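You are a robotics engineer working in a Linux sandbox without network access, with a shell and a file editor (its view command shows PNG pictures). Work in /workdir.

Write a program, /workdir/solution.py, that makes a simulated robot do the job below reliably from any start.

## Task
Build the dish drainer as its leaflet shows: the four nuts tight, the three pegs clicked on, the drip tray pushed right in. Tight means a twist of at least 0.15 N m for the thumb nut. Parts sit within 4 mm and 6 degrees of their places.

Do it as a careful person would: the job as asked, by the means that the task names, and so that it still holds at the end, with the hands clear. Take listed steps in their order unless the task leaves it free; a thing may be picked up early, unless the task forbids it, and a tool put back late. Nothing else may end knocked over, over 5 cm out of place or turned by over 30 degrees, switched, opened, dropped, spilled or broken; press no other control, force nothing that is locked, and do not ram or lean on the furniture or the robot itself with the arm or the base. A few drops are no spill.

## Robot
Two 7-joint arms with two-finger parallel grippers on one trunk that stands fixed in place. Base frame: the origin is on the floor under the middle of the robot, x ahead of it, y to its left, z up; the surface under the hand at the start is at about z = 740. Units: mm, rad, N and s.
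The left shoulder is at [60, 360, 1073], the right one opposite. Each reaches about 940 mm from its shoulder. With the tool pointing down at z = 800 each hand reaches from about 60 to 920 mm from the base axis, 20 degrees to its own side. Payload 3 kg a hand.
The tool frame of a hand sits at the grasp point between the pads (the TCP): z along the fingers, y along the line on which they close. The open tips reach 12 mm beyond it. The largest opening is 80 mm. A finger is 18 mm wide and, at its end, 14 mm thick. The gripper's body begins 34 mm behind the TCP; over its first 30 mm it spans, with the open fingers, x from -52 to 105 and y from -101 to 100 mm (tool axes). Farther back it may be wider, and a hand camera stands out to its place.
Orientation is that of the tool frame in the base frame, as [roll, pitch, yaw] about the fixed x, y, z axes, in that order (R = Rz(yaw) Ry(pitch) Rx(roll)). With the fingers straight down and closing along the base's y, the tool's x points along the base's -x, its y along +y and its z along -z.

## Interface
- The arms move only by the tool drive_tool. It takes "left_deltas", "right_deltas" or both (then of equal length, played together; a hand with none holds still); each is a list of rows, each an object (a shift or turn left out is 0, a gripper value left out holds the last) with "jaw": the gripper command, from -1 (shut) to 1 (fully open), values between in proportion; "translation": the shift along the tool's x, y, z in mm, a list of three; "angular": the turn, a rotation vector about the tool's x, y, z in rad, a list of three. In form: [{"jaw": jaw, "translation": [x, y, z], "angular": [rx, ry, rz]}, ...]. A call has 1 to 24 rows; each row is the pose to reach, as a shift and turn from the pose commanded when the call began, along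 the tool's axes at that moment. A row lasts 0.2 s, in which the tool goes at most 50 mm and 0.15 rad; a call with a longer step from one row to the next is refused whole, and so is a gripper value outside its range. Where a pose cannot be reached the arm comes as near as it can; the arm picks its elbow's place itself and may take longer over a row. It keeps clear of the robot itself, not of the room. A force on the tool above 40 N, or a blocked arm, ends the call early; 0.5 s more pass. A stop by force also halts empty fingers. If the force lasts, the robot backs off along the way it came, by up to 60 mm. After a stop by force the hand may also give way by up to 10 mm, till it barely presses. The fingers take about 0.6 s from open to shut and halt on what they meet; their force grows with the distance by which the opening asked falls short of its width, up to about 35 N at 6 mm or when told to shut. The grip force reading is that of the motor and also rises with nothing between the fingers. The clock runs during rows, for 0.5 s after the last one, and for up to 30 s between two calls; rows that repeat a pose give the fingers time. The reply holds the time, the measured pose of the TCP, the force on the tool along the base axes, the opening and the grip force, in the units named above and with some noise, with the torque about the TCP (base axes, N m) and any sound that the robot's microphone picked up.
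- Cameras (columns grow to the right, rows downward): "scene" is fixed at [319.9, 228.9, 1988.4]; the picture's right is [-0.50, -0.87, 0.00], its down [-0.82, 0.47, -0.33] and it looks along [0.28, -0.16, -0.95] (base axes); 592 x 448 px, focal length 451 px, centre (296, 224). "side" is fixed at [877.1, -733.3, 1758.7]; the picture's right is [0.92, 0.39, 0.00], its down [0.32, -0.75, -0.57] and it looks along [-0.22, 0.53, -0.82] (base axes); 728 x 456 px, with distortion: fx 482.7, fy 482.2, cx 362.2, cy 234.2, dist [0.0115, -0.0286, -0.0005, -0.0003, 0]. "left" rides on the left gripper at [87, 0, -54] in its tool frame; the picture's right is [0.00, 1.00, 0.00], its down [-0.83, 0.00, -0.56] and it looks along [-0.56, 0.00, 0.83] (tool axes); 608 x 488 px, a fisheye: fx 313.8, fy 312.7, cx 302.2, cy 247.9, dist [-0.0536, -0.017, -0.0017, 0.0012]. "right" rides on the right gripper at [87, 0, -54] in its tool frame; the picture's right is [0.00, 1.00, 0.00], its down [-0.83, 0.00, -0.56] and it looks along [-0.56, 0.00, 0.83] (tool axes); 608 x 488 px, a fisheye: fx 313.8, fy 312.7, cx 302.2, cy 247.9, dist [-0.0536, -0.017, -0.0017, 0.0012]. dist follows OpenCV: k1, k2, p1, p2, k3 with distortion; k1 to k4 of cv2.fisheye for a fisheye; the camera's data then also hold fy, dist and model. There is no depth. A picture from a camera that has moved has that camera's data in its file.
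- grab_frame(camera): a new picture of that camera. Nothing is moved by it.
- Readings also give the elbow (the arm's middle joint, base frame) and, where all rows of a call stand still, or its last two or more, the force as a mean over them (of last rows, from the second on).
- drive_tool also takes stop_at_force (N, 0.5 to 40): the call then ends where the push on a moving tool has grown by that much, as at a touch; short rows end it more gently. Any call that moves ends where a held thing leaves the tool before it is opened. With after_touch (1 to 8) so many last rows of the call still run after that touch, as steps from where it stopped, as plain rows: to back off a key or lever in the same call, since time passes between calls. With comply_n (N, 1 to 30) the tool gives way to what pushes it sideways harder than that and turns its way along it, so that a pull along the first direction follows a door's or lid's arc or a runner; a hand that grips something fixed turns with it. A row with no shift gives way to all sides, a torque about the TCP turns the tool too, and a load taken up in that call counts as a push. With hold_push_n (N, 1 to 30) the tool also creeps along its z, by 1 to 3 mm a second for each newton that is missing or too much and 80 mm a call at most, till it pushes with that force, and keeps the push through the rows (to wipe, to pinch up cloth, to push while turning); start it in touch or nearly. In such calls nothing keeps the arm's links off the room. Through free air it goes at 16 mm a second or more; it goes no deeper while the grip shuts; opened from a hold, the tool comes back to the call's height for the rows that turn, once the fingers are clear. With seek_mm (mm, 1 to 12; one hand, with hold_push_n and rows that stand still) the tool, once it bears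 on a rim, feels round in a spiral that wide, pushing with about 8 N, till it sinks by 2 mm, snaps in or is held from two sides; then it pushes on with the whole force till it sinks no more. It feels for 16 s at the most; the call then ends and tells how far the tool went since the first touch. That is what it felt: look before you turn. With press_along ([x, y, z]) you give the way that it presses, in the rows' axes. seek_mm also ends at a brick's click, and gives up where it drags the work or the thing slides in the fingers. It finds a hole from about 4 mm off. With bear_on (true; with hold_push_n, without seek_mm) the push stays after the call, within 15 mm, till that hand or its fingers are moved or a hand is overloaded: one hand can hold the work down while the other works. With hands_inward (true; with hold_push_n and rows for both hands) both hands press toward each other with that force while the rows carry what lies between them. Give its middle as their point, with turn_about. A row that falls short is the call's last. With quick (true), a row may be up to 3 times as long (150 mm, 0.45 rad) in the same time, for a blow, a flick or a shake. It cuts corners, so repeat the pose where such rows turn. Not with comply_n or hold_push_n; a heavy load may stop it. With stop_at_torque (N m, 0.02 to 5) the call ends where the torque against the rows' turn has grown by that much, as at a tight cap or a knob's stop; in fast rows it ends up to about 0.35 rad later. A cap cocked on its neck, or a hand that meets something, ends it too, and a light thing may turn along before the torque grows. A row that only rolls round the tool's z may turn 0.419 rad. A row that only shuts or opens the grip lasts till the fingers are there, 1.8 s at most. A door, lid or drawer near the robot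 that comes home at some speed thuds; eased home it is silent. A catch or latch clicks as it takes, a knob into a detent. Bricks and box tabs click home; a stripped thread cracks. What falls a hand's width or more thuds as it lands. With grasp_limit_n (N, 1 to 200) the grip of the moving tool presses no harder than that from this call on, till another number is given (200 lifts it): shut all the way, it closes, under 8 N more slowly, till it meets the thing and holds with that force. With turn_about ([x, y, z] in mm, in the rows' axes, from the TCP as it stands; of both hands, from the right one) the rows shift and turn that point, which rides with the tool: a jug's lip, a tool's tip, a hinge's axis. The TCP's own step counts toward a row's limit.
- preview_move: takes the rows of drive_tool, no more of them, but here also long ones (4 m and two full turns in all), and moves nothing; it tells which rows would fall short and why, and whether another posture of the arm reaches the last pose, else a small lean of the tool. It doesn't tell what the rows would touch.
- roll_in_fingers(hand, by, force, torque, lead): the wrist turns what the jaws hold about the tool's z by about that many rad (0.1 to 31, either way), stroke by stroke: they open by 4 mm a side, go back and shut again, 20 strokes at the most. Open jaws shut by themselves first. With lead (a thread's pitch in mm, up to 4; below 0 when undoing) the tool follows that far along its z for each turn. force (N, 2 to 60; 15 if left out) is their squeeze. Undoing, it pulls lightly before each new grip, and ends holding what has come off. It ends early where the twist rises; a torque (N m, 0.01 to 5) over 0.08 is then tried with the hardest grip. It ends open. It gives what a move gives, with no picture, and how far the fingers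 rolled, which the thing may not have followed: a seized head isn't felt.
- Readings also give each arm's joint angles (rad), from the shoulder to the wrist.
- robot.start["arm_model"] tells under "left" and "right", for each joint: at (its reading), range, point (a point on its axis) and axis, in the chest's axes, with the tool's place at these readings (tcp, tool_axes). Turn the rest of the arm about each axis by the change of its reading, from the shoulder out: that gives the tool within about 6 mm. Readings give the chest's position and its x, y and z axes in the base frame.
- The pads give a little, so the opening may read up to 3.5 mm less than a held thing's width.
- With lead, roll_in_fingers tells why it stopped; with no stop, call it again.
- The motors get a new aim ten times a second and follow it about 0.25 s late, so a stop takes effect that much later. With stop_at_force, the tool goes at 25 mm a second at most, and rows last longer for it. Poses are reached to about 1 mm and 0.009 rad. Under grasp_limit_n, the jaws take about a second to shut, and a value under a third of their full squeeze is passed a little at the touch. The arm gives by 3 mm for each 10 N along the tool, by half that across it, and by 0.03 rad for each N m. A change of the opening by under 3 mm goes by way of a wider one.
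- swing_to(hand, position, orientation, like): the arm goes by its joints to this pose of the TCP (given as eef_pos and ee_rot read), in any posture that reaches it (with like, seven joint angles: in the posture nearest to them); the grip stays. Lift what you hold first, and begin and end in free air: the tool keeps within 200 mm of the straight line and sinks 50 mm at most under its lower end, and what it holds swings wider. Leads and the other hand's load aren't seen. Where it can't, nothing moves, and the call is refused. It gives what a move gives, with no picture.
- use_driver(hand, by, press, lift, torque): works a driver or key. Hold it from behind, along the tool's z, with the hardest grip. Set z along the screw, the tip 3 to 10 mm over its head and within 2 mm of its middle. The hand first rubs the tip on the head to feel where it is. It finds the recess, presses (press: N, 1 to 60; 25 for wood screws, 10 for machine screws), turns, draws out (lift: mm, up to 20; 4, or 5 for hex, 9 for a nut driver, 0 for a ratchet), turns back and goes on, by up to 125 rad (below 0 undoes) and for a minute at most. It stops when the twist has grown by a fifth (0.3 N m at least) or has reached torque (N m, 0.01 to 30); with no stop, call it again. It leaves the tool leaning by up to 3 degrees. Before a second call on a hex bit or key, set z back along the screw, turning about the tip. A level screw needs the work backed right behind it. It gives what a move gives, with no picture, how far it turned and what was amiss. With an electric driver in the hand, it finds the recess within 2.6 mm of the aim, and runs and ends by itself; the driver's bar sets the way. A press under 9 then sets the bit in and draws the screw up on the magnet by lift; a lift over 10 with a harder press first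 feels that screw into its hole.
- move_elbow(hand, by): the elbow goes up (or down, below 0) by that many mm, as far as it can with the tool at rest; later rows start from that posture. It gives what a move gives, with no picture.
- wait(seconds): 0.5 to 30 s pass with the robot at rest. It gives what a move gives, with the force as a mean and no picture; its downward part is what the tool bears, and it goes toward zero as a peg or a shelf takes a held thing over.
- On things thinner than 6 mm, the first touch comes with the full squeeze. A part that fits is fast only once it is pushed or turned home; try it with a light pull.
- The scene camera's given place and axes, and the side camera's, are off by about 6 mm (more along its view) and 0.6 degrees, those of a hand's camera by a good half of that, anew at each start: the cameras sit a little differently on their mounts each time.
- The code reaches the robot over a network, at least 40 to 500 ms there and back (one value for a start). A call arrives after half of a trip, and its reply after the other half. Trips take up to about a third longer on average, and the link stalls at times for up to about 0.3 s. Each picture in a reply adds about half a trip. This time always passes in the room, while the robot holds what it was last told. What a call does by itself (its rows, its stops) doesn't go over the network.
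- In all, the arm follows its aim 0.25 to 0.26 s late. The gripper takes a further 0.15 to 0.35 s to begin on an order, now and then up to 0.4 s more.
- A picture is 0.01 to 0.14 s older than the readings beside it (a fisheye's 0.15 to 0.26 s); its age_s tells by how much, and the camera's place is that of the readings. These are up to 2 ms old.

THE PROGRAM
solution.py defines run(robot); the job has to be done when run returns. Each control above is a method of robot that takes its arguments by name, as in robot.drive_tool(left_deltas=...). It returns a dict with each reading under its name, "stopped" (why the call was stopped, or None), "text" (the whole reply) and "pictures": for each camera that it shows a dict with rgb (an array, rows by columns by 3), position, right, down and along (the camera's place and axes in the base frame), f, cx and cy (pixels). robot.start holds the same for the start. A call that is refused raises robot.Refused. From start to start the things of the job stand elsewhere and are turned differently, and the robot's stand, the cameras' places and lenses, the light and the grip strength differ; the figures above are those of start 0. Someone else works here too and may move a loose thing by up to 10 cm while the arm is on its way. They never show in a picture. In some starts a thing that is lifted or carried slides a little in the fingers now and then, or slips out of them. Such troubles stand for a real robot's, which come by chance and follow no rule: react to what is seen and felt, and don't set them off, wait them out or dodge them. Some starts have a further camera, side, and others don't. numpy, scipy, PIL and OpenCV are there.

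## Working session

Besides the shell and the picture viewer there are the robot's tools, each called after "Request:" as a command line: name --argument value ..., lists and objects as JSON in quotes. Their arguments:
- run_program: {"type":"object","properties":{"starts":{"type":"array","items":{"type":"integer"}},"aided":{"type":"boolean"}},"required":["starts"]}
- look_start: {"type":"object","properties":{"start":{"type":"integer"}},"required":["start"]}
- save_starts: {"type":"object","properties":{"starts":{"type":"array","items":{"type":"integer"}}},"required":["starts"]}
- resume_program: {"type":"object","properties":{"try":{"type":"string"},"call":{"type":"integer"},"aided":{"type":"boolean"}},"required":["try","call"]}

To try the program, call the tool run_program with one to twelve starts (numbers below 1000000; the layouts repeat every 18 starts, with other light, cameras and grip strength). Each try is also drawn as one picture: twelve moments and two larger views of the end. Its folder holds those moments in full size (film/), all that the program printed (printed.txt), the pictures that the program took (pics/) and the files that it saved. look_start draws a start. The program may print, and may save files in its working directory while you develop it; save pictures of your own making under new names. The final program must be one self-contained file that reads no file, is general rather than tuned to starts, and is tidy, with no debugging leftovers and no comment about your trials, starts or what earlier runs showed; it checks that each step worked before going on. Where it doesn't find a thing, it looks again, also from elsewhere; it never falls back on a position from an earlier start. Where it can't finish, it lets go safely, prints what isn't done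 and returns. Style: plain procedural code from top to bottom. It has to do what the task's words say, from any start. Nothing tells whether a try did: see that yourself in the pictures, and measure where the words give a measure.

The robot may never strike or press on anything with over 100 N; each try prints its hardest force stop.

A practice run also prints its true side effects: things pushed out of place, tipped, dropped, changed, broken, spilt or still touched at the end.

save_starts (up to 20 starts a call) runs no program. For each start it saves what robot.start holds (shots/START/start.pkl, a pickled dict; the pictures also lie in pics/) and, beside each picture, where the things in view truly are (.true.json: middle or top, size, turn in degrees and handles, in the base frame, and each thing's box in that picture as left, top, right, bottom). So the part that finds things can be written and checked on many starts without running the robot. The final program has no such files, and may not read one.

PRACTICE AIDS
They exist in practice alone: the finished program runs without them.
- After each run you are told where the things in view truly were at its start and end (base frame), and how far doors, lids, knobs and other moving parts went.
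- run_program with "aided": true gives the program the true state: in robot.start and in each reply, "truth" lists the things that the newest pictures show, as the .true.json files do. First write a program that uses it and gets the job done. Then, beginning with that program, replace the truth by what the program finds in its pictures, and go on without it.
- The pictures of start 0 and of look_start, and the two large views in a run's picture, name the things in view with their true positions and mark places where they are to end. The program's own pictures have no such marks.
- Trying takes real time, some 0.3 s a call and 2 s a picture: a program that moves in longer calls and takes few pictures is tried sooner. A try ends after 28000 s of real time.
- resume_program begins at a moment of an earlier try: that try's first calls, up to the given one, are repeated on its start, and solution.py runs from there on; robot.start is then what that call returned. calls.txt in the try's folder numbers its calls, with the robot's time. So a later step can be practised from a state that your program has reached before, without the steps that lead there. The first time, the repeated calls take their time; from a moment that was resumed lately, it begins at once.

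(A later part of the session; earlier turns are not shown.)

```bash
cd /workdir; cat src/f_handle.py; cat tools/hook_drop.py; cat tools/dev.py | head -80
```

```text
# ---------------------------------------------------------------- taking parts and setting them down

# How firmly a part is taken to keep its place in the fingers, along and about the tool's axes; and, if it
# slides down or swings under its weight, along and about those of the base.
HELD_FAST, HELD_LOOSELY = np.array([40, 10, 40, 10, 40, 10]), np.array([15, 15, 0.3, 2, 2, 10])
LIFTING_FORCE = {'frame': 20, 'basket': 12, 'tray': 8, 'cup': 6, 'post': 5, 'nut': 5, 'peg': 5}  # N; more means that it is caught
STANDOFF = 50.0  # a hand comes to a part, and leaves it, along this much of its own axis


def style(grip, wide, narrow, cost=0.0, roll=0):
    """A way to hold a part: the tool's pose in its axes, the opening before and after, and how much it
    is disliked.  With a roll the hand comes askew, and the part swings into line as the fingers shut."""
    return {'grip': grip, 'reach': grip @ turn(x=roll), 'wide': wide, 'narrow': narrow, 'cost': cost + abs(roll) / 12}


def across(point, back, pitches, wide, narrow, cost=0.0, yaws=(0,), rolls=(0,)):
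    """Grips at a point of an upright part, pitched either way, with the tool so far back from there."""
    return [style(shift(*point) @ pointing(yaw, pitch) @ shift(z=-back), wide, narrow, cost + abs(pitch) / 40, roll)
            for pitch in np.union1d(pitches, np.negative(pitches)) for yaw in yaws for roll in rolls]


STYLES = {
    'frame': [style(shift(8.4, 85 * s, FRAME_RIM) @ turn(x=-12 * s) @ shift(z=-14) @ pointing(yaw), 28, 3.5)
              for s in (-1, 1) for yaw in (0, 180)],
    'basket': [style(shift(x, 85 * s, BASKET_RIM) @ turn(x=-7.7 * s) @ shift(z=-10) @ pointing(yaw), 24, 3, cost)
               for x, s, cost in ((25.3, -1, 0), (8.4, 1, 2)) for yaw in (0, 180)],
    'tray': [style(shift(119.5 * s, y, 17.5 + abs(pitch) / 8) @ pointing(90, pitch), 20, 3, abs(y + 30) / 100 + abs(pitch) / 30)
             for s in (-1, 1) for y in (-50, -30, -10) for pitch in (-18, 0, 18)]
            + [style(shift(x, -83.5, 17.5) @ pointing(yaw), 18, 3, 0.4 + abs(x) / 100) for x in (-55, 0, 55) for yaw in (0, 180)],
    'cup': [way for y, z in ((0, 88), (-20, 88), (20, 88), (-28, 92), (28, 92))
            for way in across((0, y, z), 0, (0, 12, 19, 26, 38), 76, 56, abs(y) / 50 + (z - 88) / 8, (90,))]
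           + [way for x in (0, -11, 11) for way in across((x, 41, 93), 0, (0, 25), 22, 2, 2, (0, 180), (0, -14, 14))]
           + across((0, 41, 93), 0, (45,), 22, 2, 3, (0, 180)),
    'post': across((0, 0, 140), 0, (0, 15, 28, 40), 36, 12)
            + [way for back, pitch in ((12, 55), (10.5, 70), (8, 90)) for way in across((0, 0, 130), back, (pitch,), 30, 12, 1)],
    'peg': across((0, 0, 44), 0, (0, 15, 30), 34, 12) + across((0, 0, 14), 6, (65, 75, 90), 38, 21, 1),
    'nut': across((0, 0, 8.5), 6, (0,), 42, 25) + across((0, 0, 11), 8, (0, 12, 22, 32, 42, 52, 65), 40, 25, 1.5)
           + across((0, 0, 8.5), 6, (75, 90), 40, 25, 1.5),
}
# The tray is pushed by its handle with the leading edges of both fingertips.
TRAY_PUSH = [style(shift(*TRAY_HANDLE) @ pointing(yaw, pitch) @ shift(9 * np.sign(pitch), 0, -12), 16, 16)
             for yaw, pitch in ((90, 17), (90, 24), (90, 32), (270, -9), (270, -18), (270, -28))]


def spins(kind):
    """The turns about its own axis that leave a part looking the same."""
    return np.array([turn(z=360 * k / SYMMETRY[kind]) for k in range(SYMMETRY[kind])])


def plan(thing, paths, styles=None, lifted=True, things=None):
    """The easiest way to grip a part and lead it along one of these paths of poses, or None."""
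    kind, things, best = thing['kind'], things or others(thing), {'cost': np.inf}
    routes = np.array([np.array(path) @ spin for path in paths for spin in spins(kind)])
    for way in sorted(styles or STYLES[kind], key=lambda way: way['cost']):
        for hand in SIDE:
            cost = way['cost'] + 0.2 * (hand != S['hand']) + 2 * max(S['tried'].count((hand, id(way))) - 1, 0)
            if cost >= best['cost']:
                continue
            poses = thing['pose'] @ spins(kind) @ way['reach']
            taking = np.max([effort(hand, T, way['wide'], things)
                             for T in (poses, poses @ shift(z=-STANDOFF), raised(poses, lifted * lift(kind)))], 0)
            if cost + taking.min() >= best['cost']:
                continue
            poses = routes @ way['grip']
            leading = effort(hand, poses.reshape(-1, 4, 4), way['wide'], things).reshape(len(routes), -1).max(1)
            inward = spot(S['frame']['pose']) - poses[:, 0, :3, 3]
            leading += 0.25 * (1 + np.sum(poses[:, 0, :3, 0] * inward, 1) / np.linalg.norm(inward, axis=1))
            cost += taking.min() + leading.min()
            if cost < best['cost']:
                path, spin = divmod(leading.argmin(), SYMMETRY[kind])
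                best = {'cost': cost, 'hand': hand, 'style': way, 'from': thing['pose'] @ spins(kind)[taking.argmin()],
                        'path': path, 'spin': spins(kind)[spin]}
    return best if 'hand' in best else None


def lift(kind):
    """How far a part is raised before it is carried anywhere."""
    return max(45, ENTRY[kind] + 25)


def close_on(thing, way):
    """Brings the hand round a part, if that is still where it was seen, and shuts it."""
    hand, kind, wide = way['hand'], thing['kind'], way['style']['wide']
    target = way['from'] @ way['style']['reach']
    S['tried'].append((hand, id(way['style'])))
    travel(hand, target @ shift(z=-STANDOFF), wide)
    pics = unhidden([picture(hand)], thing)
    T = fit(pics, kind, thing['pose'], (0, 1), (9, 5, 3, 2), stiffness=2)
    if 'seat' not in thing and (agreement(pics, kind, T, 3.5) < 0.45 or apart(T, thing['pose'])[0] > 5):
        raise Trouble('the %s is no longer where it was seen' % kind)
    if move(hand, target, stride=12, rest=1, stop_at_force=8) and apart(tool(hand), target)[0] > 6:
        raise Trouble('the fingers met something on their way to the %s' % kind)
    if not S['reading']['stopped']:
        settle(hand, target, within=0.5)
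    if force(hand)[2] > 2.5:
        move(hand, raised(aim(hand), force(hand)[2] / 3), rest=2)
    narrow, spare = way['style']['narrow'], 1.5 if 'seat' in thing else 4
    if grip(hand, 0, grasp_limit_n=200) or not max(narrow / 3, narrow - 3) < opening(hand) < narrow + spare:
        grip(hand, wide)
        thing.pop('seat', None)
        raise Trouble('the fingers did not get the %s' % kind)
    miss = inv(target) @ tool(hand)
    thing.update(pose=way['from'], home=way['from'], style=way['style'],
                 grip=way['style']['grip'] @ shift(*spot(miss) * [1, 0, 1]) @ turn(y=np.degrees(rotvec(miss)[1])))


def take(thing, paths):
    """Picks a part up in such a way that it can go along one of the paths.  Gives that way, or None."""
    locate(thing)
    way = plan(thing, paths)
    if way:
        close_on(thing, way)
        S['load'], hand, start = thing, way['hand'], aim(way['hand'])
        if move(hand, raised(start, lift(thing['kind'])), stride=12, rest=1, stop_at_force=LIFTING_FORCE[thing['kind']]):
            move(hand, start, stride=5, rest=1, stop_at_force=15)
            release()
            raise Trouble('the %s is caught on something' % thing['kind'])
        regard()
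    return way


def regard(margin=0.15):
    """Notes how the load really sits in the fingers.  That it has slid or swung is believed if this
    fits the picture better by the margin.  Gives the picture."""
    hand, load = S['hand'], S['load']
    kind, pics = load['kind'], [picture(hand)]
    at = pics[0]['tool']
    T = fit(pics, kind, at @ inv(load['grip']), ANY_WAY, (3, 2, 2), stiffness=HELD_FAST, about=at)
    share = agreement(pics, kind, T) + margin * (0.3 if kind == 'post' else 1)
    slides = [raised(T, -drop) for drop in (0, 4, 9, -5)]
    swings = [at @ turn(*size * way) @ inv(load['grip']) for size in range(5, 35, 5) for way in np.vstack([np.eye(3)[:2], -np.eye(3)[:2]])]
    for k, guess in enumerate(slides + swings):
        if k >= len(slides) and (share > 0.8 or kind in ('nut', 'peg')):
            break
        guess = fit(pics, kind, guess, ANY_WAY, (10, 6, 4, 3, 2, 2), stiffness=HELD_LOOSELY, about=shift(*spot(at)))
        if agreement(pics, kind, guess) > max(share, SURE):
            T, share = guess, agreement(pics, kind, guess)
    load.update(pose=T, grip=inv(T) @ at)
    return pics


def height_over(goal):
    return S['load']['pose'][2, 3] - goal[2, 3]


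def lower(goal, entry, limit=4):
    """Lets the load down toward its goal, well aimed from this height on.  Tells whether it has come to bear."""
    hand, G = S['hand'], S['load']['grip']
    above = raised(goal, entry + 4) @ G
    if move(hand, above, stride=8, rest=1, stop_at_force=limit + 1):
        return True
    settle(hand, above, spot(inv(G)), within=0.35)
    return bool(move(hand, raised(aim(hand), -entry - 8), stride=3, rest=2, stop_at_force=limit))


def sink(goal):
    """Lowers the load into what guides it, feeling round for the opening if need be.  Tells whether it is in."""
    hand, kind = S['hand'], S['load']['kind']
    if not lower(goal, ENTRY[kind]) and not move(hand, raised(aim(hand), -6), stride=2, rest=2, stop_at_force=4):
        return False
    if ON_RIM[kind] < height_over(goal) < ENTRY[kind] + 8:
        drive(hand, [aim(hand)] * 2, hold_push_n=5, seek_mm=4, press_along=(-tool(hand)[2, :3]).tolist())
    if height_over(goal) > GUIDED[kind] or kind == 'basket':
        regard(margin=0)
    return height_over(goal) < GUIDED[kind] and (kind != 'basket' or lean(S['load']['pose']) < 1.5)


def release():
    """Opens the hand and draws it back."""
    hand, load = S['hand'], S['load']
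    S['load'] = None
    grip(hand, load['style']['wide'])
    move(hand, aim(hand) @ shift(z=-STANDOFF), stride=15)


def put_down(goal):
    """Sets the load down where nothing has to fit, or a post into a holder."""
    hand, load = S['hand'], S['load']
    G = load['style']['grip'] if load['kind'] == 'frame' else load['grip']  # the frame hangs askew until its legs bear it
    travel(hand, raised(goal, lift(load['kind'])) @ G)
    if load['kind'] == 'frame':
        move(hand, raised(goal, -3) @ G, stride=6, rest=2, stop_at_force=15)
    elif load['kind'] == 'post':
        sink(goal)
    else:
        lower(goal, 3)
    release()
    load['pose'] = goal


def free_places(thing):
    """Poses on bare, flat ground in which a small part is out of the way and easy to reach."""
    size = np.linalg.norm((points_of([thing]) - middle(thing))[:, :2], axis=1).max()
    flat = (S['off_boards'] < -size - 5) | (S['off_boards'] > size + 15) & (S['off_table'] < -size)
    site = distance_from(area(*[apply(S['site'], block(*box)) for box in SITE]))
    room = np.minimum(distance_from(footprints(others(thing))), site - 40) - size
    score = np.where(flat & (room > 25), np.minimum(room, 60) - np.linalg.norm(GRID - [540, -300], axis=2) / 10, -np.inf)
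    rest = placed(thing['pose'] if lean(thing['pose']) > 60 else turn(z=heading(thing['pose'])), [0, 0, 0])
    rest = shift(*-apply(rest, MIDDLE[thing['kind']])[:2], -apply(rest, cloud(thing['kind']))[:, 2].min()) @ rest
    places = []
    while score.max() > -np.inf and len(places) < 5:
        cell = np.unravel_index(score.argmax(), score.shape)
        places += [shift(*GRID[cell], ground(GRID[cell])) @ turn(z=yaw) @ rest
                   for yaw in (range(0, 360, 45) if lean(rest) > 60 or thing['kind'] == 'cup' else [0])]
        score[np.linalg.norm(GRID - GRID[cell], axis=2) < 50] = -np.inf
    return places


def set_aside(thing):
    """Moves a nut, a peg or the cup to a free place.  Tells whether there was a way to."""
    places = free_places(thing)
    way = places and take(thing, [[place, raised(place, lift(thing['kind']))] for place in places])
    if way:
        put_down(places[way['path']] @ way['spin'])
    return bool(way)


def make_room(thing):
    """Sets a small part aside, or else the nearest of those that crowd it."""
    nearest = sorted(loose('nut', 'peg', 'cup'), key=lambda other: np.linalg.norm(middle(other) - middle(thing)))
    if not any(set_aside(other) for other in nearest[:4]):
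        raise Trouble('the %s cannot be moved to a free place' % thing['kind'])


def hover(base, seat, height):
    """Holds the load this high over its seat on the base, with a fresh look at both.  Gives the seat's pose."""
    hand, load, checked = S['hand'], S['load'], False
    for _ in range(5):
        target = raised(base['pose'] @ seat, height) @ load['grip']
        if apart(tool(hand), target)[0] > 20:
            travel(hand, target)
        else:
            move(hand, target, stride=8, swing=3, rest=2)
        pics = regard()
        if load['kind'] != 'nut' and agreement(pics, load['kind'], load['pose'], 2.5) < (SURE if load['kind'] == 'post' else 0.35):
            raise Trouble('the %s is not seen well enough in the fingers' % load['kind'])
        if not follow_drainer(pics) and not checked:
            checked = locate_drainer()
        if coincide(raised(base['pose'] @ seat, height), load['pose'], 3, 1.5):
            return base['pose'] @ seat
    raise Trouble('the %s cannot be lined up with its place' % load['kind'])


# kind: (x, y in the base's axes, tilt rotation vector in the base's axes)
DROPS = {(677, 50): {'post': (-60, -170, (0, 25, 0))}, (579, -3): {'cup': (0, -190, 50), 'post': (20, 150, (0, -25, 0))},
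         (686, -27): {'post': (0, -230, (-18, -18, 0))}}
_fetch = fetch
def fetch(kind, seats):
    way = _fetch(kind, seats)
    if 'drops' not in S:
        c = [t['centre'] for t in S['robot'].start['truth'] if 'frame' in t['name']][0]
        S['drops'] = next((dict(v) for k, v in DROPS.items() if np.hypot(c[0] - k[0], c[1] - k[1]) < 5), {})
    if kind in S['drops'] and (kind == 'cup' or len(mounted(kind)) == 1):
        x, y, tilt = S['drops'].pop(kind)
        load, hand, base = S['load'], S['hand'], base_of(kind)
        if kind == 'cup':
            goals = np.array([base['pose'] @ shift(x, y, 20) @ turn(z=a) @ turn(y=b) for a in range(0, 360, 30) for b in (tilt, -tilt)])
        else:
            goals = np.array([base['pose'] @ shift(x, y, 4) @ turn(*tilt) @ s for s in spins(kind)])
        goal = goals[effort(hand, raised(goals, 5) @ load['grip'], load['style']['wide'], others(load)).argmin()]
        travel(hand, raised(goal, 60) @ load['grip'])
        move(hand, raised(goal, -6) @ load['grip'], stride=4, rest=2, stop_at_force=2)
        log('TEST DROP', kind, pp(goal), pp(load['pose']))
        release()
        move(hand, raised(aim(hand), min(60, CEILING - tool(hand)[2, 3])))
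        load.update(pose=shift(-30, 30, 0) @ load['pose'], lost=True)
        raise Trouble('TEST the %s slipped' % kind)
    return way
import sys,pickle,types,time,glob,os
sys.path.insert(0,'/workdir'); sys.path.insert(0,'/workdir/tools')
from solution import *
import solution
from builtins import print
from snaps import load
from mont import mont
START0=pickle.load(open('/workdir/shots/0/start.pkl','rb'))
S.update(tried=[],mount={L:np.zeros(6),R:np.zeros(6)},calibrated=True,clouds={},table=740.0,things=[],load=None,hand=R,robot=types.SimpleNamespace(start=START0),reading=START0)
def pics_of(run,*names):
    D=load(run); out=[]
    for k,d in D.items():
        if not names or any(n in k for n in names):
            if 'mount' in d: S['mount']=dict(d['mount'])
            h=d['pic']['hand']; S['camera']={h:inv(tool(h,d['read']))@camera_pose(d['pic'])}; p=prepared(h,d['pic'],d['read'][h+'_gripper_width']); p['name']=k; out.append(p)
    return out
REL={}
def shot(run,n,state=True):
    """picture number n (call number) of a run; restores the state of that moment"""
    d=pickle.load(open(f'/workdir/runs/{run}/shot_{n:04d}.pkl','rb'))
    if state: S.update(d['S']); S['reading']=d['read']; S['truth']=d['truth']
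    if 'camera' not in d['S']: S['camera']={d['hand']:inv(tool(d['hand'],d['read']))@camera_pose(d['pic'])}
    p=prepared(d['hand'],dict(d['pic'],rgb=cv2.imdecode(d['png'],1)),d['read'][d['hand']+'_gripper_width']); p['name']=f'{run} {n}'; p['truth']=d['truth']
    return p
def shots(run,a=0,b=9999): return [n for n in sorted(int(f[-8:-4]) for f in glob.glob(f'/workdir/runs/{run}/shot_*.pkl')) if a<=n<=b]
def restore(run,n):
    k=max(int(f[-8:-4]) for f in glob.glob(f'/workdir/runs/{run}/state_*.pkl') if int(f[-8:-4])<=n)
    S.update(pickle.load(open(f'/workdir/runs/{run}/state_{k:04d}.pkl','rb')))
def draw(pic,items,size=None,zoom=2,reach=2.5):
    im=cv2.resize((255*(pic['rgb']/255.)**0.75).astype(np.uint8),None,fx=zoom,fy=zoom,interpolation=cv2.INTER_CUBIC); allp=[]
    for kind,T in items:
        if kind=='holder': continue
        m=matches(pic,kind,T,reach)
        for px,o,f in zip(m['pixel'],m['offset'],m['found']):
            c=(0,255,0) if f and abs(o)<1.3 else (255,0,0)
            x,y=np.round((px+.5)*zoom-.5).astype(int); im[max(y,0):y+1+(zoom>2),max(x,0):x+1+(zoom>2)]=c
        allp.append(m['pixel'])
    if size:
        P=np.vstack(allp+[np.zeros((0,2))]); c=(P.min(0)+P.max(0))/2*zoom if len(P) else np.array([300,240])*zoom
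        x=int(np.clip(c[0]-size/2,0,im.shape[1]-size)); y=int(np.clip(c[1]-size/2,0,im.shape[0]-size)); im=im[y:y+size,x:x+size]
    return np.ascontiguousarray(im[::-1,::-1])
STARTS=(0,1,2,4,5,7,9,10,11,13,15,16)
def true_of(run):
    T=pickle.load(open(run+'/truth.pkl','rb'))
    return [{'kind':KIND[n],'pose':P} for n in KIND for P in truth(n,T)]
def calibrated(s,*names):
    S['calibrated']=True
    run=f'runs/020_start{s}'; pics=pics_of(run,*names); S['mount']=dict(pickle.load(open('tools/mounts.pkl','rb'))[s][0])
    return pics,true_of(run)
```

```bash
cd /workdir; cat src/g_steps.py; grep -n "TEST\|PRINT\|FIND\|found post\|tilt 9\|tilt 8" runs/030_start56/dev.log runs/030_start55/dev.log | cut -c1-200
```

```text
# ---------------------------------------------------------------- the steps of the leaflet

# The room that the drainer, its cup holder and the tray's way into it take up, in the frame's axes.
SITE = np.array([(-152, 152, -113, 97, 0, 1), (140, 209, -49, 49, 0, 1), (-121, 121, -317, -85, 0, 1)], float)
ELBOW_ROOM = {'nut': 62, 'peg': 62, 'cup': 40, 'post': 40, 'holder': 25, 'tray': 20, 'basket': 20}
TRAY_PATH = np.array([shift(0, -200, 45), shift(0, -200), shift(0, -155)])
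TRAY_SLIDE = np.array([shift(y=y) for y in (-160, -100, -70, -40, 0)])
TIGHT = 0.23  # N m
TIGHT_ENOUGH = 0.18  # N m, where the fingers slip before that
THREAD = 1.0  # mm for each turn
NUT_ON_STUD = 5.7  # how high over its seat a nut stands before it is turned


def site_costs(sites, things, slack=0):
    """How badly each of these poses suits the frame, and for each the small parts that would have to make room."""
    feet = np.array([[x, y, 0, 1] for x in (-140, 0, 140) for y in (-85, 0, 85)])
    lane = np.array([[x, y, 0, 1] for x in (-121, 0, 121) for y in (-160, -220, -280, -317)])
    feet, lane = (sites @ feet.T).transpose(0, 2, 1), (sites @ lane.T).transpose(0, 2, 1)
    clear = np.minimum(on_map('off_boards', feet).min(1) - 12, on_map('off_boards', lane).min(1))
    firm = np.maximum(on_map('off_table', feet).max(1) + 10, on_map('off_table', lane[:, ::4]).max(1) - 25)
    costs = np.where((clear > 14 - slack) & (firm < slack), np.maximum(30 - clear, 0) / 15 + np.maximum(firm + 25, 0) / 25, np.inf)
    blockers = [[] for _ in sites]
    for thing in things:
        points = points_of([thing]) * [1, 1, 0]
        points = points[np.unique(np.round(points / 15), axis=0, return_index=True)[1]]
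        for k in np.flatnonzero(np.isfinite(costs)):
            if gap_to_boxes((points - spot(sites[k]) * [1, 1, 0]) @ sites[k, :3, :3], SITE) < ELBOW_ROOM[thing['kind']] - slack:
                costs[k] += 1.5 if thing['kind'] in ('nut', 'peg', 'cup') else np.inf
                blockers[k].append(thing)
    return costs, blockers


def least_effort(hand, kind, path, styles, things):
    """How awkward it is, with the best of these grips, to lead a part along a path of poses."""
    poses = np.array([T @ spin @ way['grip'] for way in styles for spin in spins(kind)[::1 + SYMMETRY[kind] // 8] for T in path])
    costs = effort(hand, poses, styles[0]['wide'], [thing for thing in things if thing['kind'] != kind])
    return costs.reshape(-1, len(path)).max(1).min()


def nearer_hand(kind):
    return 'left' if points_of(loose(kind))[:, 1].mean() > 0 else 'right'


def choose_site():
    """The pose for the frame, its front toward the robot, in which the rest of the work is easiest."""
    sites = np.array([shift(x, y, S['table']) @ turn(z=yaw)
                      for x in range(520, 760, 25) for y in range(-140, 150, 14) for yaw in range(-108, -71, 9)])
    costs, blockers = site_costs(sites, others(S['frame']))
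    costs += np.abs(sites[:, 0, 3] - 570) / 100 + np.abs(sites[:, 0, 0]) * 1.5
    best = (np.inf, None)
    for k in np.argsort(costs)[:40]:
        if costs[k] >= best[0]:
            break
        site, things = sites[k], others(S['frame'], *blockers[k]) + [{'kind': 'frame', 'pose': sites[k]}]
        cost = costs[k] + least_effort(nearer_hand('tray'), 'tray', site @ TRAY_PATH, STYLES['tray'][4::9], things)
        cost += min(least_effort(hand, 'tray', site @ TRAY_SLIDE, TRAY_PUSH, things) for hand in SIDE)
        for kind in ('cup', 'post'):
            cost += max(least_effort(nearer_hand(kind), kind, [seat, raised(seat, lift(kind))], STYLES[kind][:7], things)
                        for seat in site @ SEATS[kind])
        for seat in site @ SEATS['basket'][0] @ SEATS['nut']:
            cost += min(least_effort(hand, 'nut', [seat], STYLES['nut'][:1], things) + (hand != nearer_hand('nut')) for hand in SIDE)
        best = min(best, (cost, k), key=lambda item: item[0])
    if best[1] is None:
        raise Trouble('there is no room to build in')
    return sites[best[1]], blockers[best[1]]


def frame_has_room():
    """Whether the frame stands flat on the table, with a free way for the tray."""
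    costs, blockers = site_costs(S['frame']['pose'][None], others(S['frame'], *loose('tray')), 10)
    return lean(S['frame']['pose']) < 1 and costs[0] < np.inf and not blockers[0]


def place_frame():
    """Stands the frame where there is room to slide the tray in from its front."""
    frame = S['frame']
    S['site'], blockers = choose_site()
    for _ in range(3 * len(blockers)):
        if blockers:
            make_room(blockers[0])
            blockers = site_costs(S['site'][None], loose('nut', 'peg', 'cup'))[1][0]
    if blockers:
        raise Trouble('the place for the frame is not free')
    if not take(frame, [[S['site'], raised(S['site'], lift('frame'))]]):
        raise Trouble('the frame is out of reach')
    put_down(S['site'])
    locate(frame)
    if not frame_has_room():
        raise Trouble('the frame does not stand where it should')
    S['site'] = frame['pose'] = on_table(frame['pose'])


def start_tray():
    """Lays the tray before the frame, and leads it by its wall between the runners as far as the hand has room."""
    frame, tray = S['frame'], loose('tray')[0]
    if not frame_has_room():
        place_frame()
    if not coincide(tray['pose'], frame['pose'] @ TRAY_PATH[1], 15, 4):
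        if not take(tray, [frame['pose'] @ TRAY_PATH]):
            raise Trouble('the tray cannot be brought to the frame')
        put_down(frame['pose'] @ TRAY_PATH[1])
    if not follow_drainer(locate(tray)):
        locate_drainer()
    if not coincide(tray['pose'], frame['pose'] @ TRAY_PATH[1], 15, 4):
        raise Trouble('the tray does not lie before the frame')
    tray['pose'] = on_table(tray['pose'])
    way = plan(tray, [frame['pose'] @ TRAY_PATH[1:]], lifted=False)
    if not way:
        raise Trouble('the tray is out of reach')
    close_on(tray, way)
    hand, G = way['hand'], tray['grip']
    stages = np.array([frame['pose'] @ shift(0, y, 1) @ G for y in range(-150, -99, 5)])
    room = np.isfinite(effort(hand, stages, 20, others(tray))) & (trial(hand, stages, 20, [frame])[1] > 10)
    farthest = -155 + 5 * np.cumprod(room).sum()
    S['load'] = tray
    move(hand, frame['pose'] @ shift(0, -200, 1) @ G, stride=3, swing=1, rest=1, stop_at_force=4)
    for aside in (0, 1.5, -1.5, 3, -3):
        start = frame['pose'] @ shift(aside, -172, 1) @ G
        move(hand, start, stride=5, rest=1, stop_at_force=4)
        settle(hand, start, apply(inv(G), [0, 85, 0]), within=0.4)
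        if feed_tray(min(farthest, -148)):
            feed_tray(farthest)
            tray['seat'] = 0
            break
    else:
        move(hand, frame['pose'] @ shift(0, -200, 1) @ G, stride=8)
    release()
    tray['pose'] = on_table(tray['pose'])
    if loose('tray'):
        raise Trouble('the tray does not go in between the runners')


def feed_tray(depth):
    """Leads the tray in the hand straight on to this y of the frame.  Tells whether neither of its corners has caught."""
    hand, frame = S['hand'], S['frame']['pose']
    ahead = frame[:3, 1] * (depth - (inv(frame) @ S['load']['pose'])[1, 3])
    stopped = move(hand, shift(*ahead) @ aim(hand), stride=3.5, rest=2, stop_at_force=4)
    return not stopped and abs(twist(hand)) < 0.2


def seen_on_seat(thing):
    """Looks at a mounted part.  Gives its pose in its seat's axes, or None if it isn't seen there."""
    kind = thing['kind']
    point = TRAY_HANDLE if kind == 'tray' else MIDDLE[kind]
    pics = views(apply(thing['pose'], point), 200, thing)
    if not follow_drainer(pics):
        locate_drainer()
        pics = views(apply(thing['pose'], point), 200, thing)
    pics = unhidden(pics, thing)
    T = fit(pics, kind, thing['pose'], ON_TABLE if kind == 'tray' else LEVEL, (10, 6, 4, 2, 2))
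    if agreement(pics, kind, T) < 0.45:
        return None
    thing['pose'] = T
    return inv(base_of(kind)['pose'] @ SEATS[kind][thing['seat']]) @ T


def push_tray():
    """Pushes the tray by its handle up to the stop at the back of the frame.  Tells whether it was felt to stop there."""
    frame, tray = S['frame'], mounted('tray')[0]
    out = (inv(frame['pose']) @ tray['pose'])[1, 3] - 8
    path = np.array([frame['pose'] @ shift(y=y) for y in np.linspace(out, 0, 7)])
    way = plan(dict(tray, pose=path[0]), [path], TRAY_PUSH, lifted=False, things=others(tray))
    if not way:
        raise Trouble('the handle of the tray is out of reach')
    hand, G = way['hand'], way['style']['grip']
    travel(hand, path[0] @ G @ shift(z=-STANDOFF), way['style']['wide'])
    move(hand, path[0] @ G, stride=12, rest=1, stop_at_force=4)
    reached, before, stopped = out, -np.inf, None
    while before + 2 < reached < -1.5 and apart(tool(hand), frame['pose'] @ shift(y=reached) @ G)[0] < 5:
        stopped = (reached < -8 and move(hand, frame['pose'] @ shift(y=-6) @ G, stride=5, stop_at_force=4)
                   or move(hand, frame['pose'] @ shift(y=5) @ G, stride=1.2, rest=2, stop_at_force=3))
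        before, reached = reached, (inv(frame['pose']) @ tool(hand) @ inv(G))[1, 3]
    tray['pose'] = frame['pose'] @ shift(y=np.clip(reached, out + 8, 1))
    move(hand, frame['pose'] @ shift(y=reached - 5) @ G @ shift(z=-STANDOFF), stride=15)
    return stopped and reached > -1.5


def fit_tray():
    """Brings the tray in if it is still loose, and sees to it that it is right in."""
    if loose('tray'):
        start_tray()
        push_tray()
    tray = mounted('tray')[0]
    for _ in range(3):
        offset = seen_on_seat(tray)
        if offset is not None and offset[1, 3] > -1.5:
            return
        if push_tray():
            return
        if offset is None:
            del tray['seat']
            tray['lost'] = True
            break
    raise Trouble('the tray is not right in')


def base_of(kind):
    return mounted('basket')[0] if kind in ('nut', 'peg') else S['frame']


def fetch(kind, seats):
    """Picks up a part of this kind for one of these seats, making room first if need be.  Gives the way."""
    paths = [[raised(base_of(kind)['pose'] @ seat, z) for z in (4 * (kind == 'nut'), lift(kind))] for seat in seats]
    for _ in range(3):
        parts = sorted(loose(kind), key=lambda thing: ('lost' not in thing, lean(thing['pose']) < 45, thing['pose'][0, 3]))
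        for thing in parts:
            way = take(thing, paths)
            if way:
                return way
        if kind in ('post', 'basket'):
            break
        make_room(parts[0])
    raise Trouble('the %s is out of reach' % kind)


def mount(kind):
    """Brings one more part of this kind onto a free seat."""
    free = [k for k in range(NUMBER[kind]) if k not in [thing['seat'] for thing in mounted(kind)]]
    way = fetch(kind, [SEATS[kind][k] for k in free])
    hand, thing, seat = S['hand'], S['load'], SEATS[kind][free[way['path']]] @ way['spin']
    for _ in range(3):
        goal = hover(base_of(kind), seat, ENTRY[kind] + (8 if kind == 'basket' else 20))
        if sink(goal) and (kind != 'peg' or click_on(goal)):
            break
        move(hand, raised(aim(hand), ENTRY[kind] + 8 - height_over(goal)), stride=8)
    else:
        raise Trouble('the %s does not go into its place' % kind)
    thing['seat'] = free[way['path']]
    if kind == 'nut' and way['style'] is STYLES['nut'][0]:
        return
    release()
    thing['pose'] = raised(goal, NUT_ON_STUD * (kind == 'nut'))
    if kind in ('nut', 'peg'):
        return
    offset = seen_on_seat(thing)
    if offset is None or np.linalg.norm(spot(offset)) > 3.3:
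        del thing['seat']
        raise Trouble('the %s does not sit in its place' % kind)


def click_on(goal):
    """Presses the peg down its pin.  Tells whether it has clicked home."""
    hand = S['hand']
    for limit in (13, 20):
        move(hand, raised(aim(hand), -height_over(goal) - limit / 3), stride=1.5, rest=2, stop_at_force=limit)
        if 'heard' in S['reading']['text'] and height_over(goal) < 6:
            return True
    regard()
    return height_over(goal) < 2


def twist(hand):
    """The torque with which the work resists a turn of the tool about its axis."""
    return -np.dot(S['reading'][hand + '_moment'], tool(hand)[:3, 2])


def roll(hand, angle, down=0.0, regrip=False, **options):
    """Rolls the hand about its axis, with a nut or (to grip it anew) round it.  Tells why it stopped, or None."""
    count = int(abs(angle) / 0.41) + 1
    rows = [{'translation': [0, 0, down * k / count], 'angular': [0, 0, angle * k / count]} for k in range(1, count + 1)]
    if regrip:
        rows = [{'jaw': 35 / 40 - 1}] + rows + [rows[-1], dict(rows[-1], jaw=-1)]
    stopped = call('drive_tool', **{hand + '_deltas': rows}, **options)
    S['aim'][hand] = tool(hand)
    return stopped


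def fit_nut():
    """Puts one more nut on its stud, runs it down stroke by stroke, and makes it tight."""
    if all('tight' in thing for thing in mounted('nut')):
        mount('nut')
    nut = next(thing for thing in mounted('nut') if 'tight' not in thing)
    seat = base_of('nut')['pose'] @ SEATS['nut'][nut['seat']]
    if not S['load']:
        seen_on_seat(nut)
        seat = base_of('nut')['pose'] @ SEATS['nut'][nut['seat']]
        nut['pose'] = shift(*spot(nut['pose']))
        way = plan(nut, [[nut['pose']]], STYLES['nut'][:1], lifted=False)
        if not way:
            raise Trouble('the nut is out of reach on its stud')
        close_on(nut, way)
        S['load'] = nut
    hand = S['hand']
    sense = np.sign(np.dot(S['robot'].start['arm_model'][hand]['axis'][6], S['robot'].start['arm_model'][hand]['tool_axes'][2]))
    first, last = np.sort(sense * np.array(S['robot'].start['arm_model'][hand]['range'][6])) + [0.3, -0.3]
    centre, preload = spot(tool(hand)), 0.8
    for _ in range(16):
        room = last - sense * S['reading'][hand + '_joint angles'][6]
        down = min(room / (2 * np.pi) * THREAD + preload, tool(hand)[2, 3] - seat[2, 3] - 13.5)
        stopped = room > 0.3 and roll(hand, room, down, stop_at_torque=0.1)
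        preload *= room <= 0.3
        room = last - sense * S['reading'][hand + '_joint angles'][6]
        if not stopped or room < 1.4:
            roll(hand, -2 if stopped else room - (last - first), regrip=True, grasp_limit_n=12)
            settle(hand, placed(pointing(heading(tool(hand) @ inv(pointing(0)))), [*centre[:2], tool(hand)[2, 3]]), within=1.0, tries=1)
        if stopped and make_tight(hand):
            break
    else:
        raise Trouble('the nut does not get tight')
    release()
    nut.update(tight=True, pose=seat)


def make_tight(hand):
    """Turns a seated nut on in small steps with the hardest grip.  Tells whether the twist has risen enough."""
    grip(hand, 0, grasp_limit_n=200)
    twists = [0, 0]
    for _ in range(20):
        roll(hand, 0.06)
        twists.append(twist(hand))
        if np.mean(twists[-2:]) > TIGHT:
            return True
    return np.mean(twists[-8:]) > TIGHT_ENOUGH


def inspect():
    """Looks at the cup and the pegs.  Gives the names of those that are not in their places."""
    offsets = [(thing['kind'], seen_on_seat(thing)) for thing in mounted('cup', 'peg')]
    return [kind for kind, offset in offsets if offset is None or np.linalg.norm(spot(offset)) > 4]


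def recover():
    """Gets the hand clear after a mishap, and puts back what it holds."""
    hand, load = S['hand'], S['load']
    if load and 'seat' in load:
        release()
    elif load:
        put_down(load['home'])
    else:
        if 5 < opening(hand) < 30:
            grip(hand, opening(hand) + 15)
        if tool(hand)[2, 3] < CEILING - STANDOFF:
            move(hand, aim(hand) @ shift(z=-STANDOFF / 2), stride=10, stop_at_force=10)


def find_lost():
    """Looks for all that has been dropped or moved, so that no hand runs into it."""
    if S['frame'].get('lost'):
        locate_drainer()
    for thing in loose(*SEATS):
        if thing.get('lost'):
            find_again(thing)


def persist(step, *arguments):
    """Does a step, and begins it anew, in the end with other grips, if something goes wrong."""
    S['tried'] = []
    for attempt in range(6):
        try:
            if attempt:
                recover()
            if step is not survey:
                find_lost()
            return step(*arguments)
        except Trouble as trouble:
            print('Setback: %s.' % trouble)
    raise Trouble


def give_up():
    """Lets go of whatever the hand holds, where it came from or else right below, and clears the table."""
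    for step in (recover, let_down, park):
        try:
            step()
        except Trouble as trouble:
            print('Setback: %s.' % trouble)


def let_down():
    if S['load']:
        hand = S['hand']
        move(hand, raised(aim(hand), S['table'] - 3 - points_of([S['load']])[:, 2].min()), stride=5, stop_at_force=5)
        release()


def build():
    persist(survey)
    persist(place_frame)
    persist(fit_tray)
    persist(mount, 'cup')
    while loose('post'):
        persist(mount, 'post')
    persist(mount, 'basket')
    while loose('nut'):
        persist(fit_nut)
    while loose('peg'):
        persist(mount, 'peg')
    persist(fit_tray)
    for kind in persist(inspect):
        print('Not done: a %s is not seen in its place.' % kind)
    persist(park)


def run(robot):
    S.update(robot=robot, reading=robot.start, table=740.0, clouds={}, things=[], load=None, hand='left')
    S['aim'] = {hand: tool(hand) for hand in SIDE}
    try:
        build()
    except Trouble:
        print('Not done:', ', '.join(thing['kind'] for thing in loose(*SEATS)) or 'the last step')
        give_up()
runs/030_start56/dev.log:6: 171.6 #75  found post ['[ 919.2 -294.5  748.3] y0.6 t[-0.2  0.1]', '[ 918.6 -384.7  748.3] y-0.1 t[-0.1  0.2]', '[ 838.6 -384.2  748.3] y1.3 t[ 0.1 -0. ]', '[ 838.7 -294.4 
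runs/030_start56/dev.log:58: 734.6 #298  TEST DROP post [438.4 -41.1 744.3] y-0.3 t[17.8 17.6] [438.3 -41.2 738.4] y-0.0 t[17.7 17.6]
runs/030_start56/dev.log:60: 740.2 #301  PRINT Setback: TEST the post slipped.
runs/030_start56/dev.log:62: 742.3 #302  FIND AGAIN post
runs/030_start56/dev.log:63:1072.0 #387  PRINT Setback: a post is nowhere to be seen.
runs/030_start56/dev.log:65:1072.0 #387  FIND AGAIN post
runs/030_start56/dev.log:66:1423.5 #473  PRINT Setback: a post is nowhere to be seen.
runs/030_start56/dev.log:68:1447.0 #474  FIND AGAIN post
runs/030_start56/dev.log:69:1745.8 #570  PRINT Setback: a post is nowhere to be seen.
runs/030_start56/dev.log:71:1745.8 #570  FIND AGAIN post
runs/030_start56/dev.log:72:1950.9 #633  found post ['[830.9 419.2 748.4] y92.6 t[1.3 1. ]']
runs/030_start56/dev.log:73:1989.4 #645  FIND AGAIN post
runs/030_start56/dev.log:74:2082.2 #671  found post ['[1000.6  395.   754.1] y-90.3 t[ -0.5 -89.4]']
runs/030_start56/dev.log:99:2369.6 #795  PRINT Setback: the post is out of reach.
runs/030_start56/dev.log:102:2392.0 #805  PRINT Setback: the post is out of reach.
runs/030_start56/dev.log:105:2417.0 #817  PRINT Setback: the post is out of reach.
runs/030_start56/dev.log:108:2441.1 #828  PRINT Setback: the post is out of reach.
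runs/030_start56/dev.log:111:2463.2 #838  PRINT Setback: the post is out of reach.
runs/030_start56/dev.log:114:2484.6 #848  PRINT Setback: the post is out of reach.
runs/030_start56/dev.log:115:2484.6 #848  PRINT Not done: basket, post, peg, peg, peg, nut, nut, nut, nut
runs/030_start55/dev.log:6: 128.6 #54  found post ['[ 688.8 -336.1  748.2] y-1.0 t[0.1 0.5]', '[ 768.8 -245.   748.2] y-2.2 t[ 0.1 -0.1]', '[ 689.7 -245.7  748.2] y-2.2 t[-0.4  0.4]', '[ 769.5 -334.9 
runs/030_start55/dev.log:30: 438.4 #173  TEST DROP cup [382.1 -15.8 760.1] y-81.1 t[-6.8 49.2] [382.2 -16.6 761. ] y-81.1 t[-6.9 49.1]
runs/030_start55/dev.log:31: 443.6 #176  PRINT Setback: TEST the cup slipped.
runs/030_start55/dev.log:33: 445.7 #177  FIND AGAIN cup
runs/030_start55/dev.log:35: 477.3 #191  located cup [381.2  -4.6 766.9] y101.1 t[-11.9  78.1] 0.92 ERR [-0.1 -0.7  0.7] y-1 tilt 89
runs/030_start55/dev.log:37: 520.3 #204  regard [ 0.3 -0.1  0.2] r[-1.   0.1  0.7] 0.93 ERR [ 0.4 -0.6  0.5] y30 tilt 89
runs/030_start55/dev.log:56: 658.9 #269  PRINT Setback: there is no free way for the right hand.
```

```bash
cd /workdir; cat src/d_move.py; sed -n 28,60p runs/030_start55/dev.log | cut -c1-200
```

```text
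# ---------------------------------------------------------------- moving the hands

CAMERA = np.array([86.5, 0.0, -53.7])
GAZE = np.array([-0.562, 0.0, 0.827])
OPEN_GROUND = np.array([540.0, 280.0])  # where, on its own side, a hand can turn any way


def tool(hand, reading=None):
    reading = reading or S['reading']
    T = shift(*reading[hand + '_eef_pos'])
    T[:3, :3] = Rotation.from_euler('xyz', reading[hand + '_ee_rot']).as_matrix()
    return T


def force(hand):
    return np.array(S['reading'].get(hand + '_mean force') or S['reading'][hand + '_wrist_force'])


def opening(hand):
    return S['reading'][hand + '_gripper_width']


def others(*excepted):
    return [thing for thing in S['things'] if not any(thing is other for other in excepted)]


def aim(hand):
    """The pose last commanded, unless the arm has ended up elsewhere."""
    return S['aim'][hand] if coincide(S['aim'][hand], tool(hand), 1.8, 0.8) else tool(hand)


def call(name, **arguments):
    """Runs one of the robot's controls and keeps track of what the hands hold.  Tells why it stopped, or None."""
    try:
        S['reading'] = getattr(S['robot'], name)(**arguments)
    except S['robot'].Refused as refusal:
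        raise Trouble('a move was refused: %s' % refusal)
    stopped, load = S['reading']['stopped'], S['load']
    if load:
        load['pose'] = tool(S['hand']) @ inv(load['grip'])
        if opening(S['hand']) < load['style']['narrow'] / 3:
            S['load'] = None
            load.update(lost=True, pose=raised(load['pose'], S['table'] - points_of([load])[:, 2].min()))
            load.pop('seat', None)
            raise Trouble('the %s slipped out of the fingers' % load['kind'])
    return stopped


def drive(hand, poses, width=None, **options):
    """One call of drive_tool through these poses.  Tells why it stopped, or None."""
    start = aim(hand)
    rows, last = [], np.zeros(3)
    for T in poses:
        angular = rotvec(inv(start) @ T)
        if angular @ last < 0 and np.linalg.norm(last) > 2:
            angular -= 2 * np.pi * unit(angular)
        rows.append({'translation': spot(inv(start) @ T).tolist(), 'angular': angular.tolist()})
        last = angular
    if width is not None:
        rows = [dict(row, jaw=float(np.clip(width / 40 - 1, -1, 1))) for row in rows]
    stopped = call('drive_tool', **{hand + '_deltas': rows}, **options)
    S['aim'][hand] = tool(hand) if stopped or 'hold_push_n' in options or 'comply_n' in options else poses[-1]
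    return stopped


def follow(hand, poses, width=None, **options):
    """Drives through any number of poses.  Tells why it stopped, or None."""
    for k in range(0, len(poses), 24):
        stopped = drive(hand, poses[k:k + 24], width, **options)
        if stopped:
            return stopped
    return None


def move(hand, *goals, stride=45.0, swing=8.0, width=None, rest=0, **options):
    """Goes in straight lines through the goals.  Tells why it stopped, or None."""
    poses = [T for a, b in zip((aim(hand),) + goals, goals) for T in resampled([a, b], stride, swing, True)]
    return follow(hand, poses + [goals[-1]] * rest, width, **options)


def route(hand, goal):
    """Tool poses that lead round by the joints to the goal, well over everything in between; or None."""
    start, load = aim(hand), S['load']
    q = np.array([S['reading'][hand + '_joint angles'], postures(hand, [goal])[0][0]])
    count = int(max(apart(start, goal)[0] / 25, np.abs(q[1] - q[0]).max() / 0.12)) + 4
    share = np.linspace(0, 1, count + 1)
    poses = forward(hand, q[0] + np.outer(share, q[1] - q[0]))[0]
    poses = [between(start @ inv(poses[0]) @ T, goal @ inv(poses[-1]) @ T, s) for T, s in zip(poses, share)]
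    home = shoulder(hand)[:2]
    radius = np.interp(share, [0, 1], [np.linalg.norm(spot(T)[:2] - home) for T in (start, goal)])
    track = np.array([home + r * unit(spot(T)[:2] - home) for T, r in zip(poses, radius)])
    aside, arch = unit((track[-1] - track[0] + 1e-6)[::-1] * [1, -1]), np.abs(np.sin(np.pi * share)) ** 0.7
    detours = [(far * aside, 1) for far in (0, 70, -70, 140, -140)] + [(OPEN_GROUND * [1, SIDE[hand]] - track.mean(0), arch)]
    height = np.interp(share, [0, 1], np.minimum([start[2, 3], goal[2, 3]], CEILING))
    scene = max(opening(hand), 40), others(load), load
    _, end_gaps, end_out = trial(hand, [start, goal], *scene)
    hang = max(12, start[2, 3] - points_of([load])[:, 2].min()) if load else 12
    safe = max(S['table'] + 135 + hang, S['lowest']) if apart(start, goal)[0] > 60 else 0
    best = (np.inf, None)
    for top in sorted(np.arange(height.min(), CEILING + 1, 25), key=lambda z: (z < safe, abs(z - safe))):
        for detour, rise in detours:
            points = np.column_stack([track + np.outer(arch, detour), height + rise * np.maximum(top - height, 0)])
            path = resampled([start] + [placed(T, point) for T, point in zip(poses, points)] + [goal], 15, 8)
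            play, gap, out = trial(hand, path, *scene)
            away = np.array([[np.hypot(*(spot(T) - spot(end))[:2]) + apart(T, end)[1] for end in (start, goal)] for T in path])
            wanted = np.minimum((end_gaps - 2 + np.maximum(away - 10, 0) / 3).min(1), 23)
            strain = 300 * max(0.03 - play[2:-2].min(initial=1), 0)
            fault = max((wanted - gap).max(), 0) + strain + max(out.max() - end_out.max() - 5, 0) / 5
            if fault == 0:
                return path
            if (gap > np.minimum(wanted - 3, 5)).all() and strain < 20 and out.max() < end_out.max() + 25:
                best = min(best, (fault, path), key=lambda item: item[0])
    return best[1]


def resampled(path, stride, swing, gentle=False):
    """A path as even steps of at most this shift and turn; if gentle, with shorter ones at its ends."""
    length = np.cumsum([0] + [max(np.divide(apart(a, b), (stride, swing))) + 1e-6 for a, b in zip(path, path[1:])])
    count = int(length[-1]) + 1
    speed = np.array([0.25, 0.6] + [1.0] * (count - 1) + [0.6, 0.25]) if gentle and count > 1 else np.ones(count)
    where = np.interp(np.cumsum(speed) / speed.sum() * length[-1], length, np.arange(len(path)))
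    index = np.minimum(where.astype(int), len(path) - 2)
    return [between(path[k], path[k + 1], at - k) for k, at in zip(index, where)]


def travel(hand, goal, width=None):
    """Brings the hand, with what it holds, through free air to the goal; the other one makes room first."""
    if S['hand'] != hand:
        park()
        S['hand'] = hand
    pace = (25, 4.5) if S['load'] and S['load']['kind'] in ('frame', 'basket', 'tray') else (45, 8)
    path = route(hand, goal)
    if not path:
        raise Trouble('there is no free way for the %s hand' % hand)
    poses = resampled([aim(hand)] + path, *pace, True) + [goal]
    for leg in np.array_split(poses, (len(poses) + 15) // 16):
        if not drive(hand, leg, width) and not coincide(tool(hand), leg[-1], 1.8, 0.8):
            call('wait', seconds=0.5)
        raise_elbow(hand)
        if not coincide(tool(hand), leg[-1], 8, 4):
            raise Trouble('the %s hand did not get to its place' % hand)


def raise_elbow(hand):
    """Brings back an elbow that has swung out sideways, or an upper arm that has wound itself round."""
    q, now = postures(hand, [tool(hand)])[0], np.array(S['reading'][hand + '_joint angles'])
    if abs(q[0, 0] - now[0]) > 1.5:
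        _, gap, out = trial(hand, forward(hand, np.linspace(now, q[0], 12))[0], 80, others(S['load']), S['load'])
        if gap.min() > 25 and out.max() < 10:
            call('swing_to', hand=hand, position=S['reading'][hand + '_eef_pos'], orientation=S['reading'][hand + '_ee_rot'],
                 like=q[0].tolist())
    miss = forward(hand, q)[1][0, 3] - S['reading'][hand + '_elbow']
    if np.linalg.norm(miss) > 50:
        call('move_elbow', hand=hand, by=float(max(miss[2], 0) + 10))


def park():
    travel(S['hand'], placed(pointing(0), PARKED * [1, SIDE[S['hand']], 1]))


def settle(hand, goal, point=(0, 0, 0), within=0.6, tries=4):
    """Corrects the arm until this point of the tool is where the goal puts it, but not down into what it bears on."""
    for attempt in range(tries):
        now = tool(hand)
        miss = apply(goal, point) - apply(now, point)
        if force(hand)[2] > 2.5:
            miss[2] = max(miss[2], 0)
        if apart(now, goal)[1] > 0.8 and attempt < 2:
            target = goal @ inv(now) @ aim(hand)
        elif np.linalg.norm(miss * [1, 1, 0.5]) > within:
            target = shift(*miss * (0.7 if np.linalg.norm(miss) < 1.5 else 1)) @ aim(hand)
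        else:
            return
        move(hand, target, stride=10, swing=3, rest=2)


def grip(hand, width, **options):
    """Opens or shuts the fingers.  Tells why that was stopped, or None."""
    return drive(hand, [aim(hand)] * 3, width, **options)


def looking(target, distance, yaw, pitch=0.0):
    """The tool pose from which its camera has the target in the middle of the picture."""
    T = pointing(yaw, pitch)
    return placed(T, np.asarray(target, float) - apply(T, CAMERA + distance * GAZE))


def in_sight(camera, target, things):
    """Whether none of these things is near the line from the camera to the target."""
    points = points_of(things) - target
    along = np.clip(points @ unit(camera - target), 25, np.linalg.norm(camera - target))
    return np.linalg.norm(points - np.outer(along, unit(camera - target)), axis=1).min(initial=99) > 14


def hand_for(point):
    return S['hand'] if S['load'] or abs(point[1]) < 150 else 'left' if point[1] > 0 else 'right'


def views(target, distance, subject=None, pitches=(0, 0), hand=None, earlier=()):
    """Pictures of a point (after the earlier ones), each from a free place on another side of it."""
    hand, load, pics = hand or hand_for(target), S['load'], list(earlier)
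    options = np.array([(distance * far, yaw, tilt) for far in (1, 1.35, 1.8) for yaw in range(0, 360, 20)
                        for tilt in (-25, -12, 0, 12, 25, 38)])
    poses = np.array([looking(target, *option) for option in options])
    q, play = postures(hand, poses)
    usable = np.flatnonzero((play > 0.1) & (poses[:, 2, 3] > S['lowest']) & (poses[:, 2, 3] < CEILING))
    base = 4 * np.maximum(0.3 - play, 0) + 4 * np.maximum(-0.3 - q[:, 1], 0) + 1.5 * options[:, 0] / distance
    _, gap, out = trial(hand, poses[usable], 80, others(load), load)
    base[usable] += out / 20 + [2.5 * (not in_sight(apply(T, CAMERA), target, others(load, subject))) for T in poses[usable]]
    usable = usable[(gap > 20) & (out < 12)]
    if not len(usable):
        raise Trouble('the %s hand finds no place to look from' % hand)
    for pitch in pitches:
        cost = base + 0.2 * np.abs(q - S['reading'][hand + '_joint angles']).sum(1) + np.abs(options[:, 2] - pitch) / 25
        for pic in pics:
            cost += 3 * np.maximum(poses[:, :2, 1] @ pic['tool'][:2, 1], 0) ** 2
            cost += 50 * np.maximum(poses[:, :3, :3] @ GAZE @ pic['axes'][2] - 0.8, 0)
        ranked = poses[usable[cost[usable].argsort()]]
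        travel(hand, next((T for T in ranked[:30:3] if route(hand, T)), ranked[0]), None if load else 80)
        pics.append(picture(hand))
    return pics
 420.9 #166  closed right cup cost 1.1 pitch 12 w 56.7 path 0
 425.0 #168  regard [ 0.  -0.7  0.1] r[ 0.2 -0.  -0.1] 1.00 ERR [ 0.1 -1.2  0.1] y-0 tilt 0
 438.4 #173  TEST DROP cup [382.1 -15.8 760.1] y-81.1 t[-6.8 49.2] [382.2 -16.6 761. ] y-81.1 t[-6.9 49.1]
 443.6 #176  PRINT Setback: TEST the cup slipped.
 443.6 #176  RECOVER
 445.7 #177  FIND AGAIN cup
 465.5 #186  found cup ['[380.4  -4.5 769.2] y104.1 t[-12.  78.]']
 477.3 #191  located cup [381.2  -4.6 766.9] y101.1 t[-11.9  78.1] 0.92 ERR [-0.1 -0.7  0.7] y-1 tilt 89
 516.1 #202  closed left cup cost 5.0 pitch 25 w 2.9 path 0
 520.3 #204  regard [ 0.3 -0.1  0.2] r[-1.   0.1  0.7] 0.93 ERR [ 0.4 -0.6  0.5] y30 tilt 89
 529.4 #208  regard [ 0.2 -0.1  0.1] r[-0.1  0.1 -0.1] 0.97 ERR [0.4 0.6 0.1] y0 tilt 0
 529.4 #208  drainer [-0.2  0.2  0. ] y0.0 t[0. 0.] 1
 542.4 #214  lowered [ 0.7 -0.2  0.7] y-0.3 t[-0.2  0.1] [ 0.2 -0.3 -0.6] True
 567.2 #226  drainer [-0.6  0.   0. ] y-0.1 t[0. 0.] 2
 567.2 #226  on seat cup [2.5 0.6 1.4] y0.4 t[0. 0.] ERR [ 0.3 -0.4  1.1] y0 tilt 0
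 567.2 #226  == mount post
 580.5 #231  located post [ 689.2 -335.   748.1] y90.2 t[ 0.  -0.1] 0.73 ERR [ 0.2 -0.1  0.6] y0 tilt 0
 596.9 #237  closed right post cost 1.1 pitch 0 w 11.9 path 1
 600.6 #239  regard [-0.  -0.7 -0.1] r[ 0.1 -0.1  0.1] 0.99 ERR [-0.  -0.9  0.1] y0 tilt 0
 608.9 #244  regard [ 0.  -0.1  0. ] r[-0.2  0.  -0. ] 0.88 ERR [-0.6  0.   0.9] y0 tilt 0
 608.9 #244  drainer [-0.2 -0.9  0. ] y0.1 t[0. 0.] 1
 617.4 #247  lowered [-0.6 -0.8  0. ] y-0.3 t[-0.1 -0.4] [0.3 1.1 0.8] True
 629.6 #254  drainer [ 0.1  0.5 -0. ] y0.0 t[0. 0.] 2
 629.6 #254  on seat post [ 0.4 -0.2  0.7] y-179.3 t[0. 0.] ERR [-0.1 -0.3  1.3] y1 tilt 0
 629.6 #254  == mount post
 639.8 #259  located post [ 688.8 -245.2  748.1] y0.2 t[ 0.1 -0.1] 0.82 ERR [ 0.  -0.4  0.6] y0 tilt 0
 655.1 #267  closed right post cost 0.1 pitch 0 w 12.1 path 2
 658.9 #269  regard [-0.1 -0.7 -0. ] r[-0.2 -0.3 -0.1] 0.99 ERR [ 0.1 -0.4  0.6] y0 tilt 0
 658.9 #269  PRINT Setback: there is no free way for the right hand.
 658.9 #269  RECOVER
 678.9 #276    lowered [-0.2  0.6  0.1] y0.1 t[0.2 0.1] [ 0.3 -0.1 -0.1] True
 692.1 #284  located post [ 688.4 -244.7  748.1] y0.2 t[-0.  0.] 0.84 ERR [ 0.4 -0.7  0.6] y0 tilt 0
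 704.0 #290  closed right post cost 0.1 pitch 0 w 11.7 path 2
```

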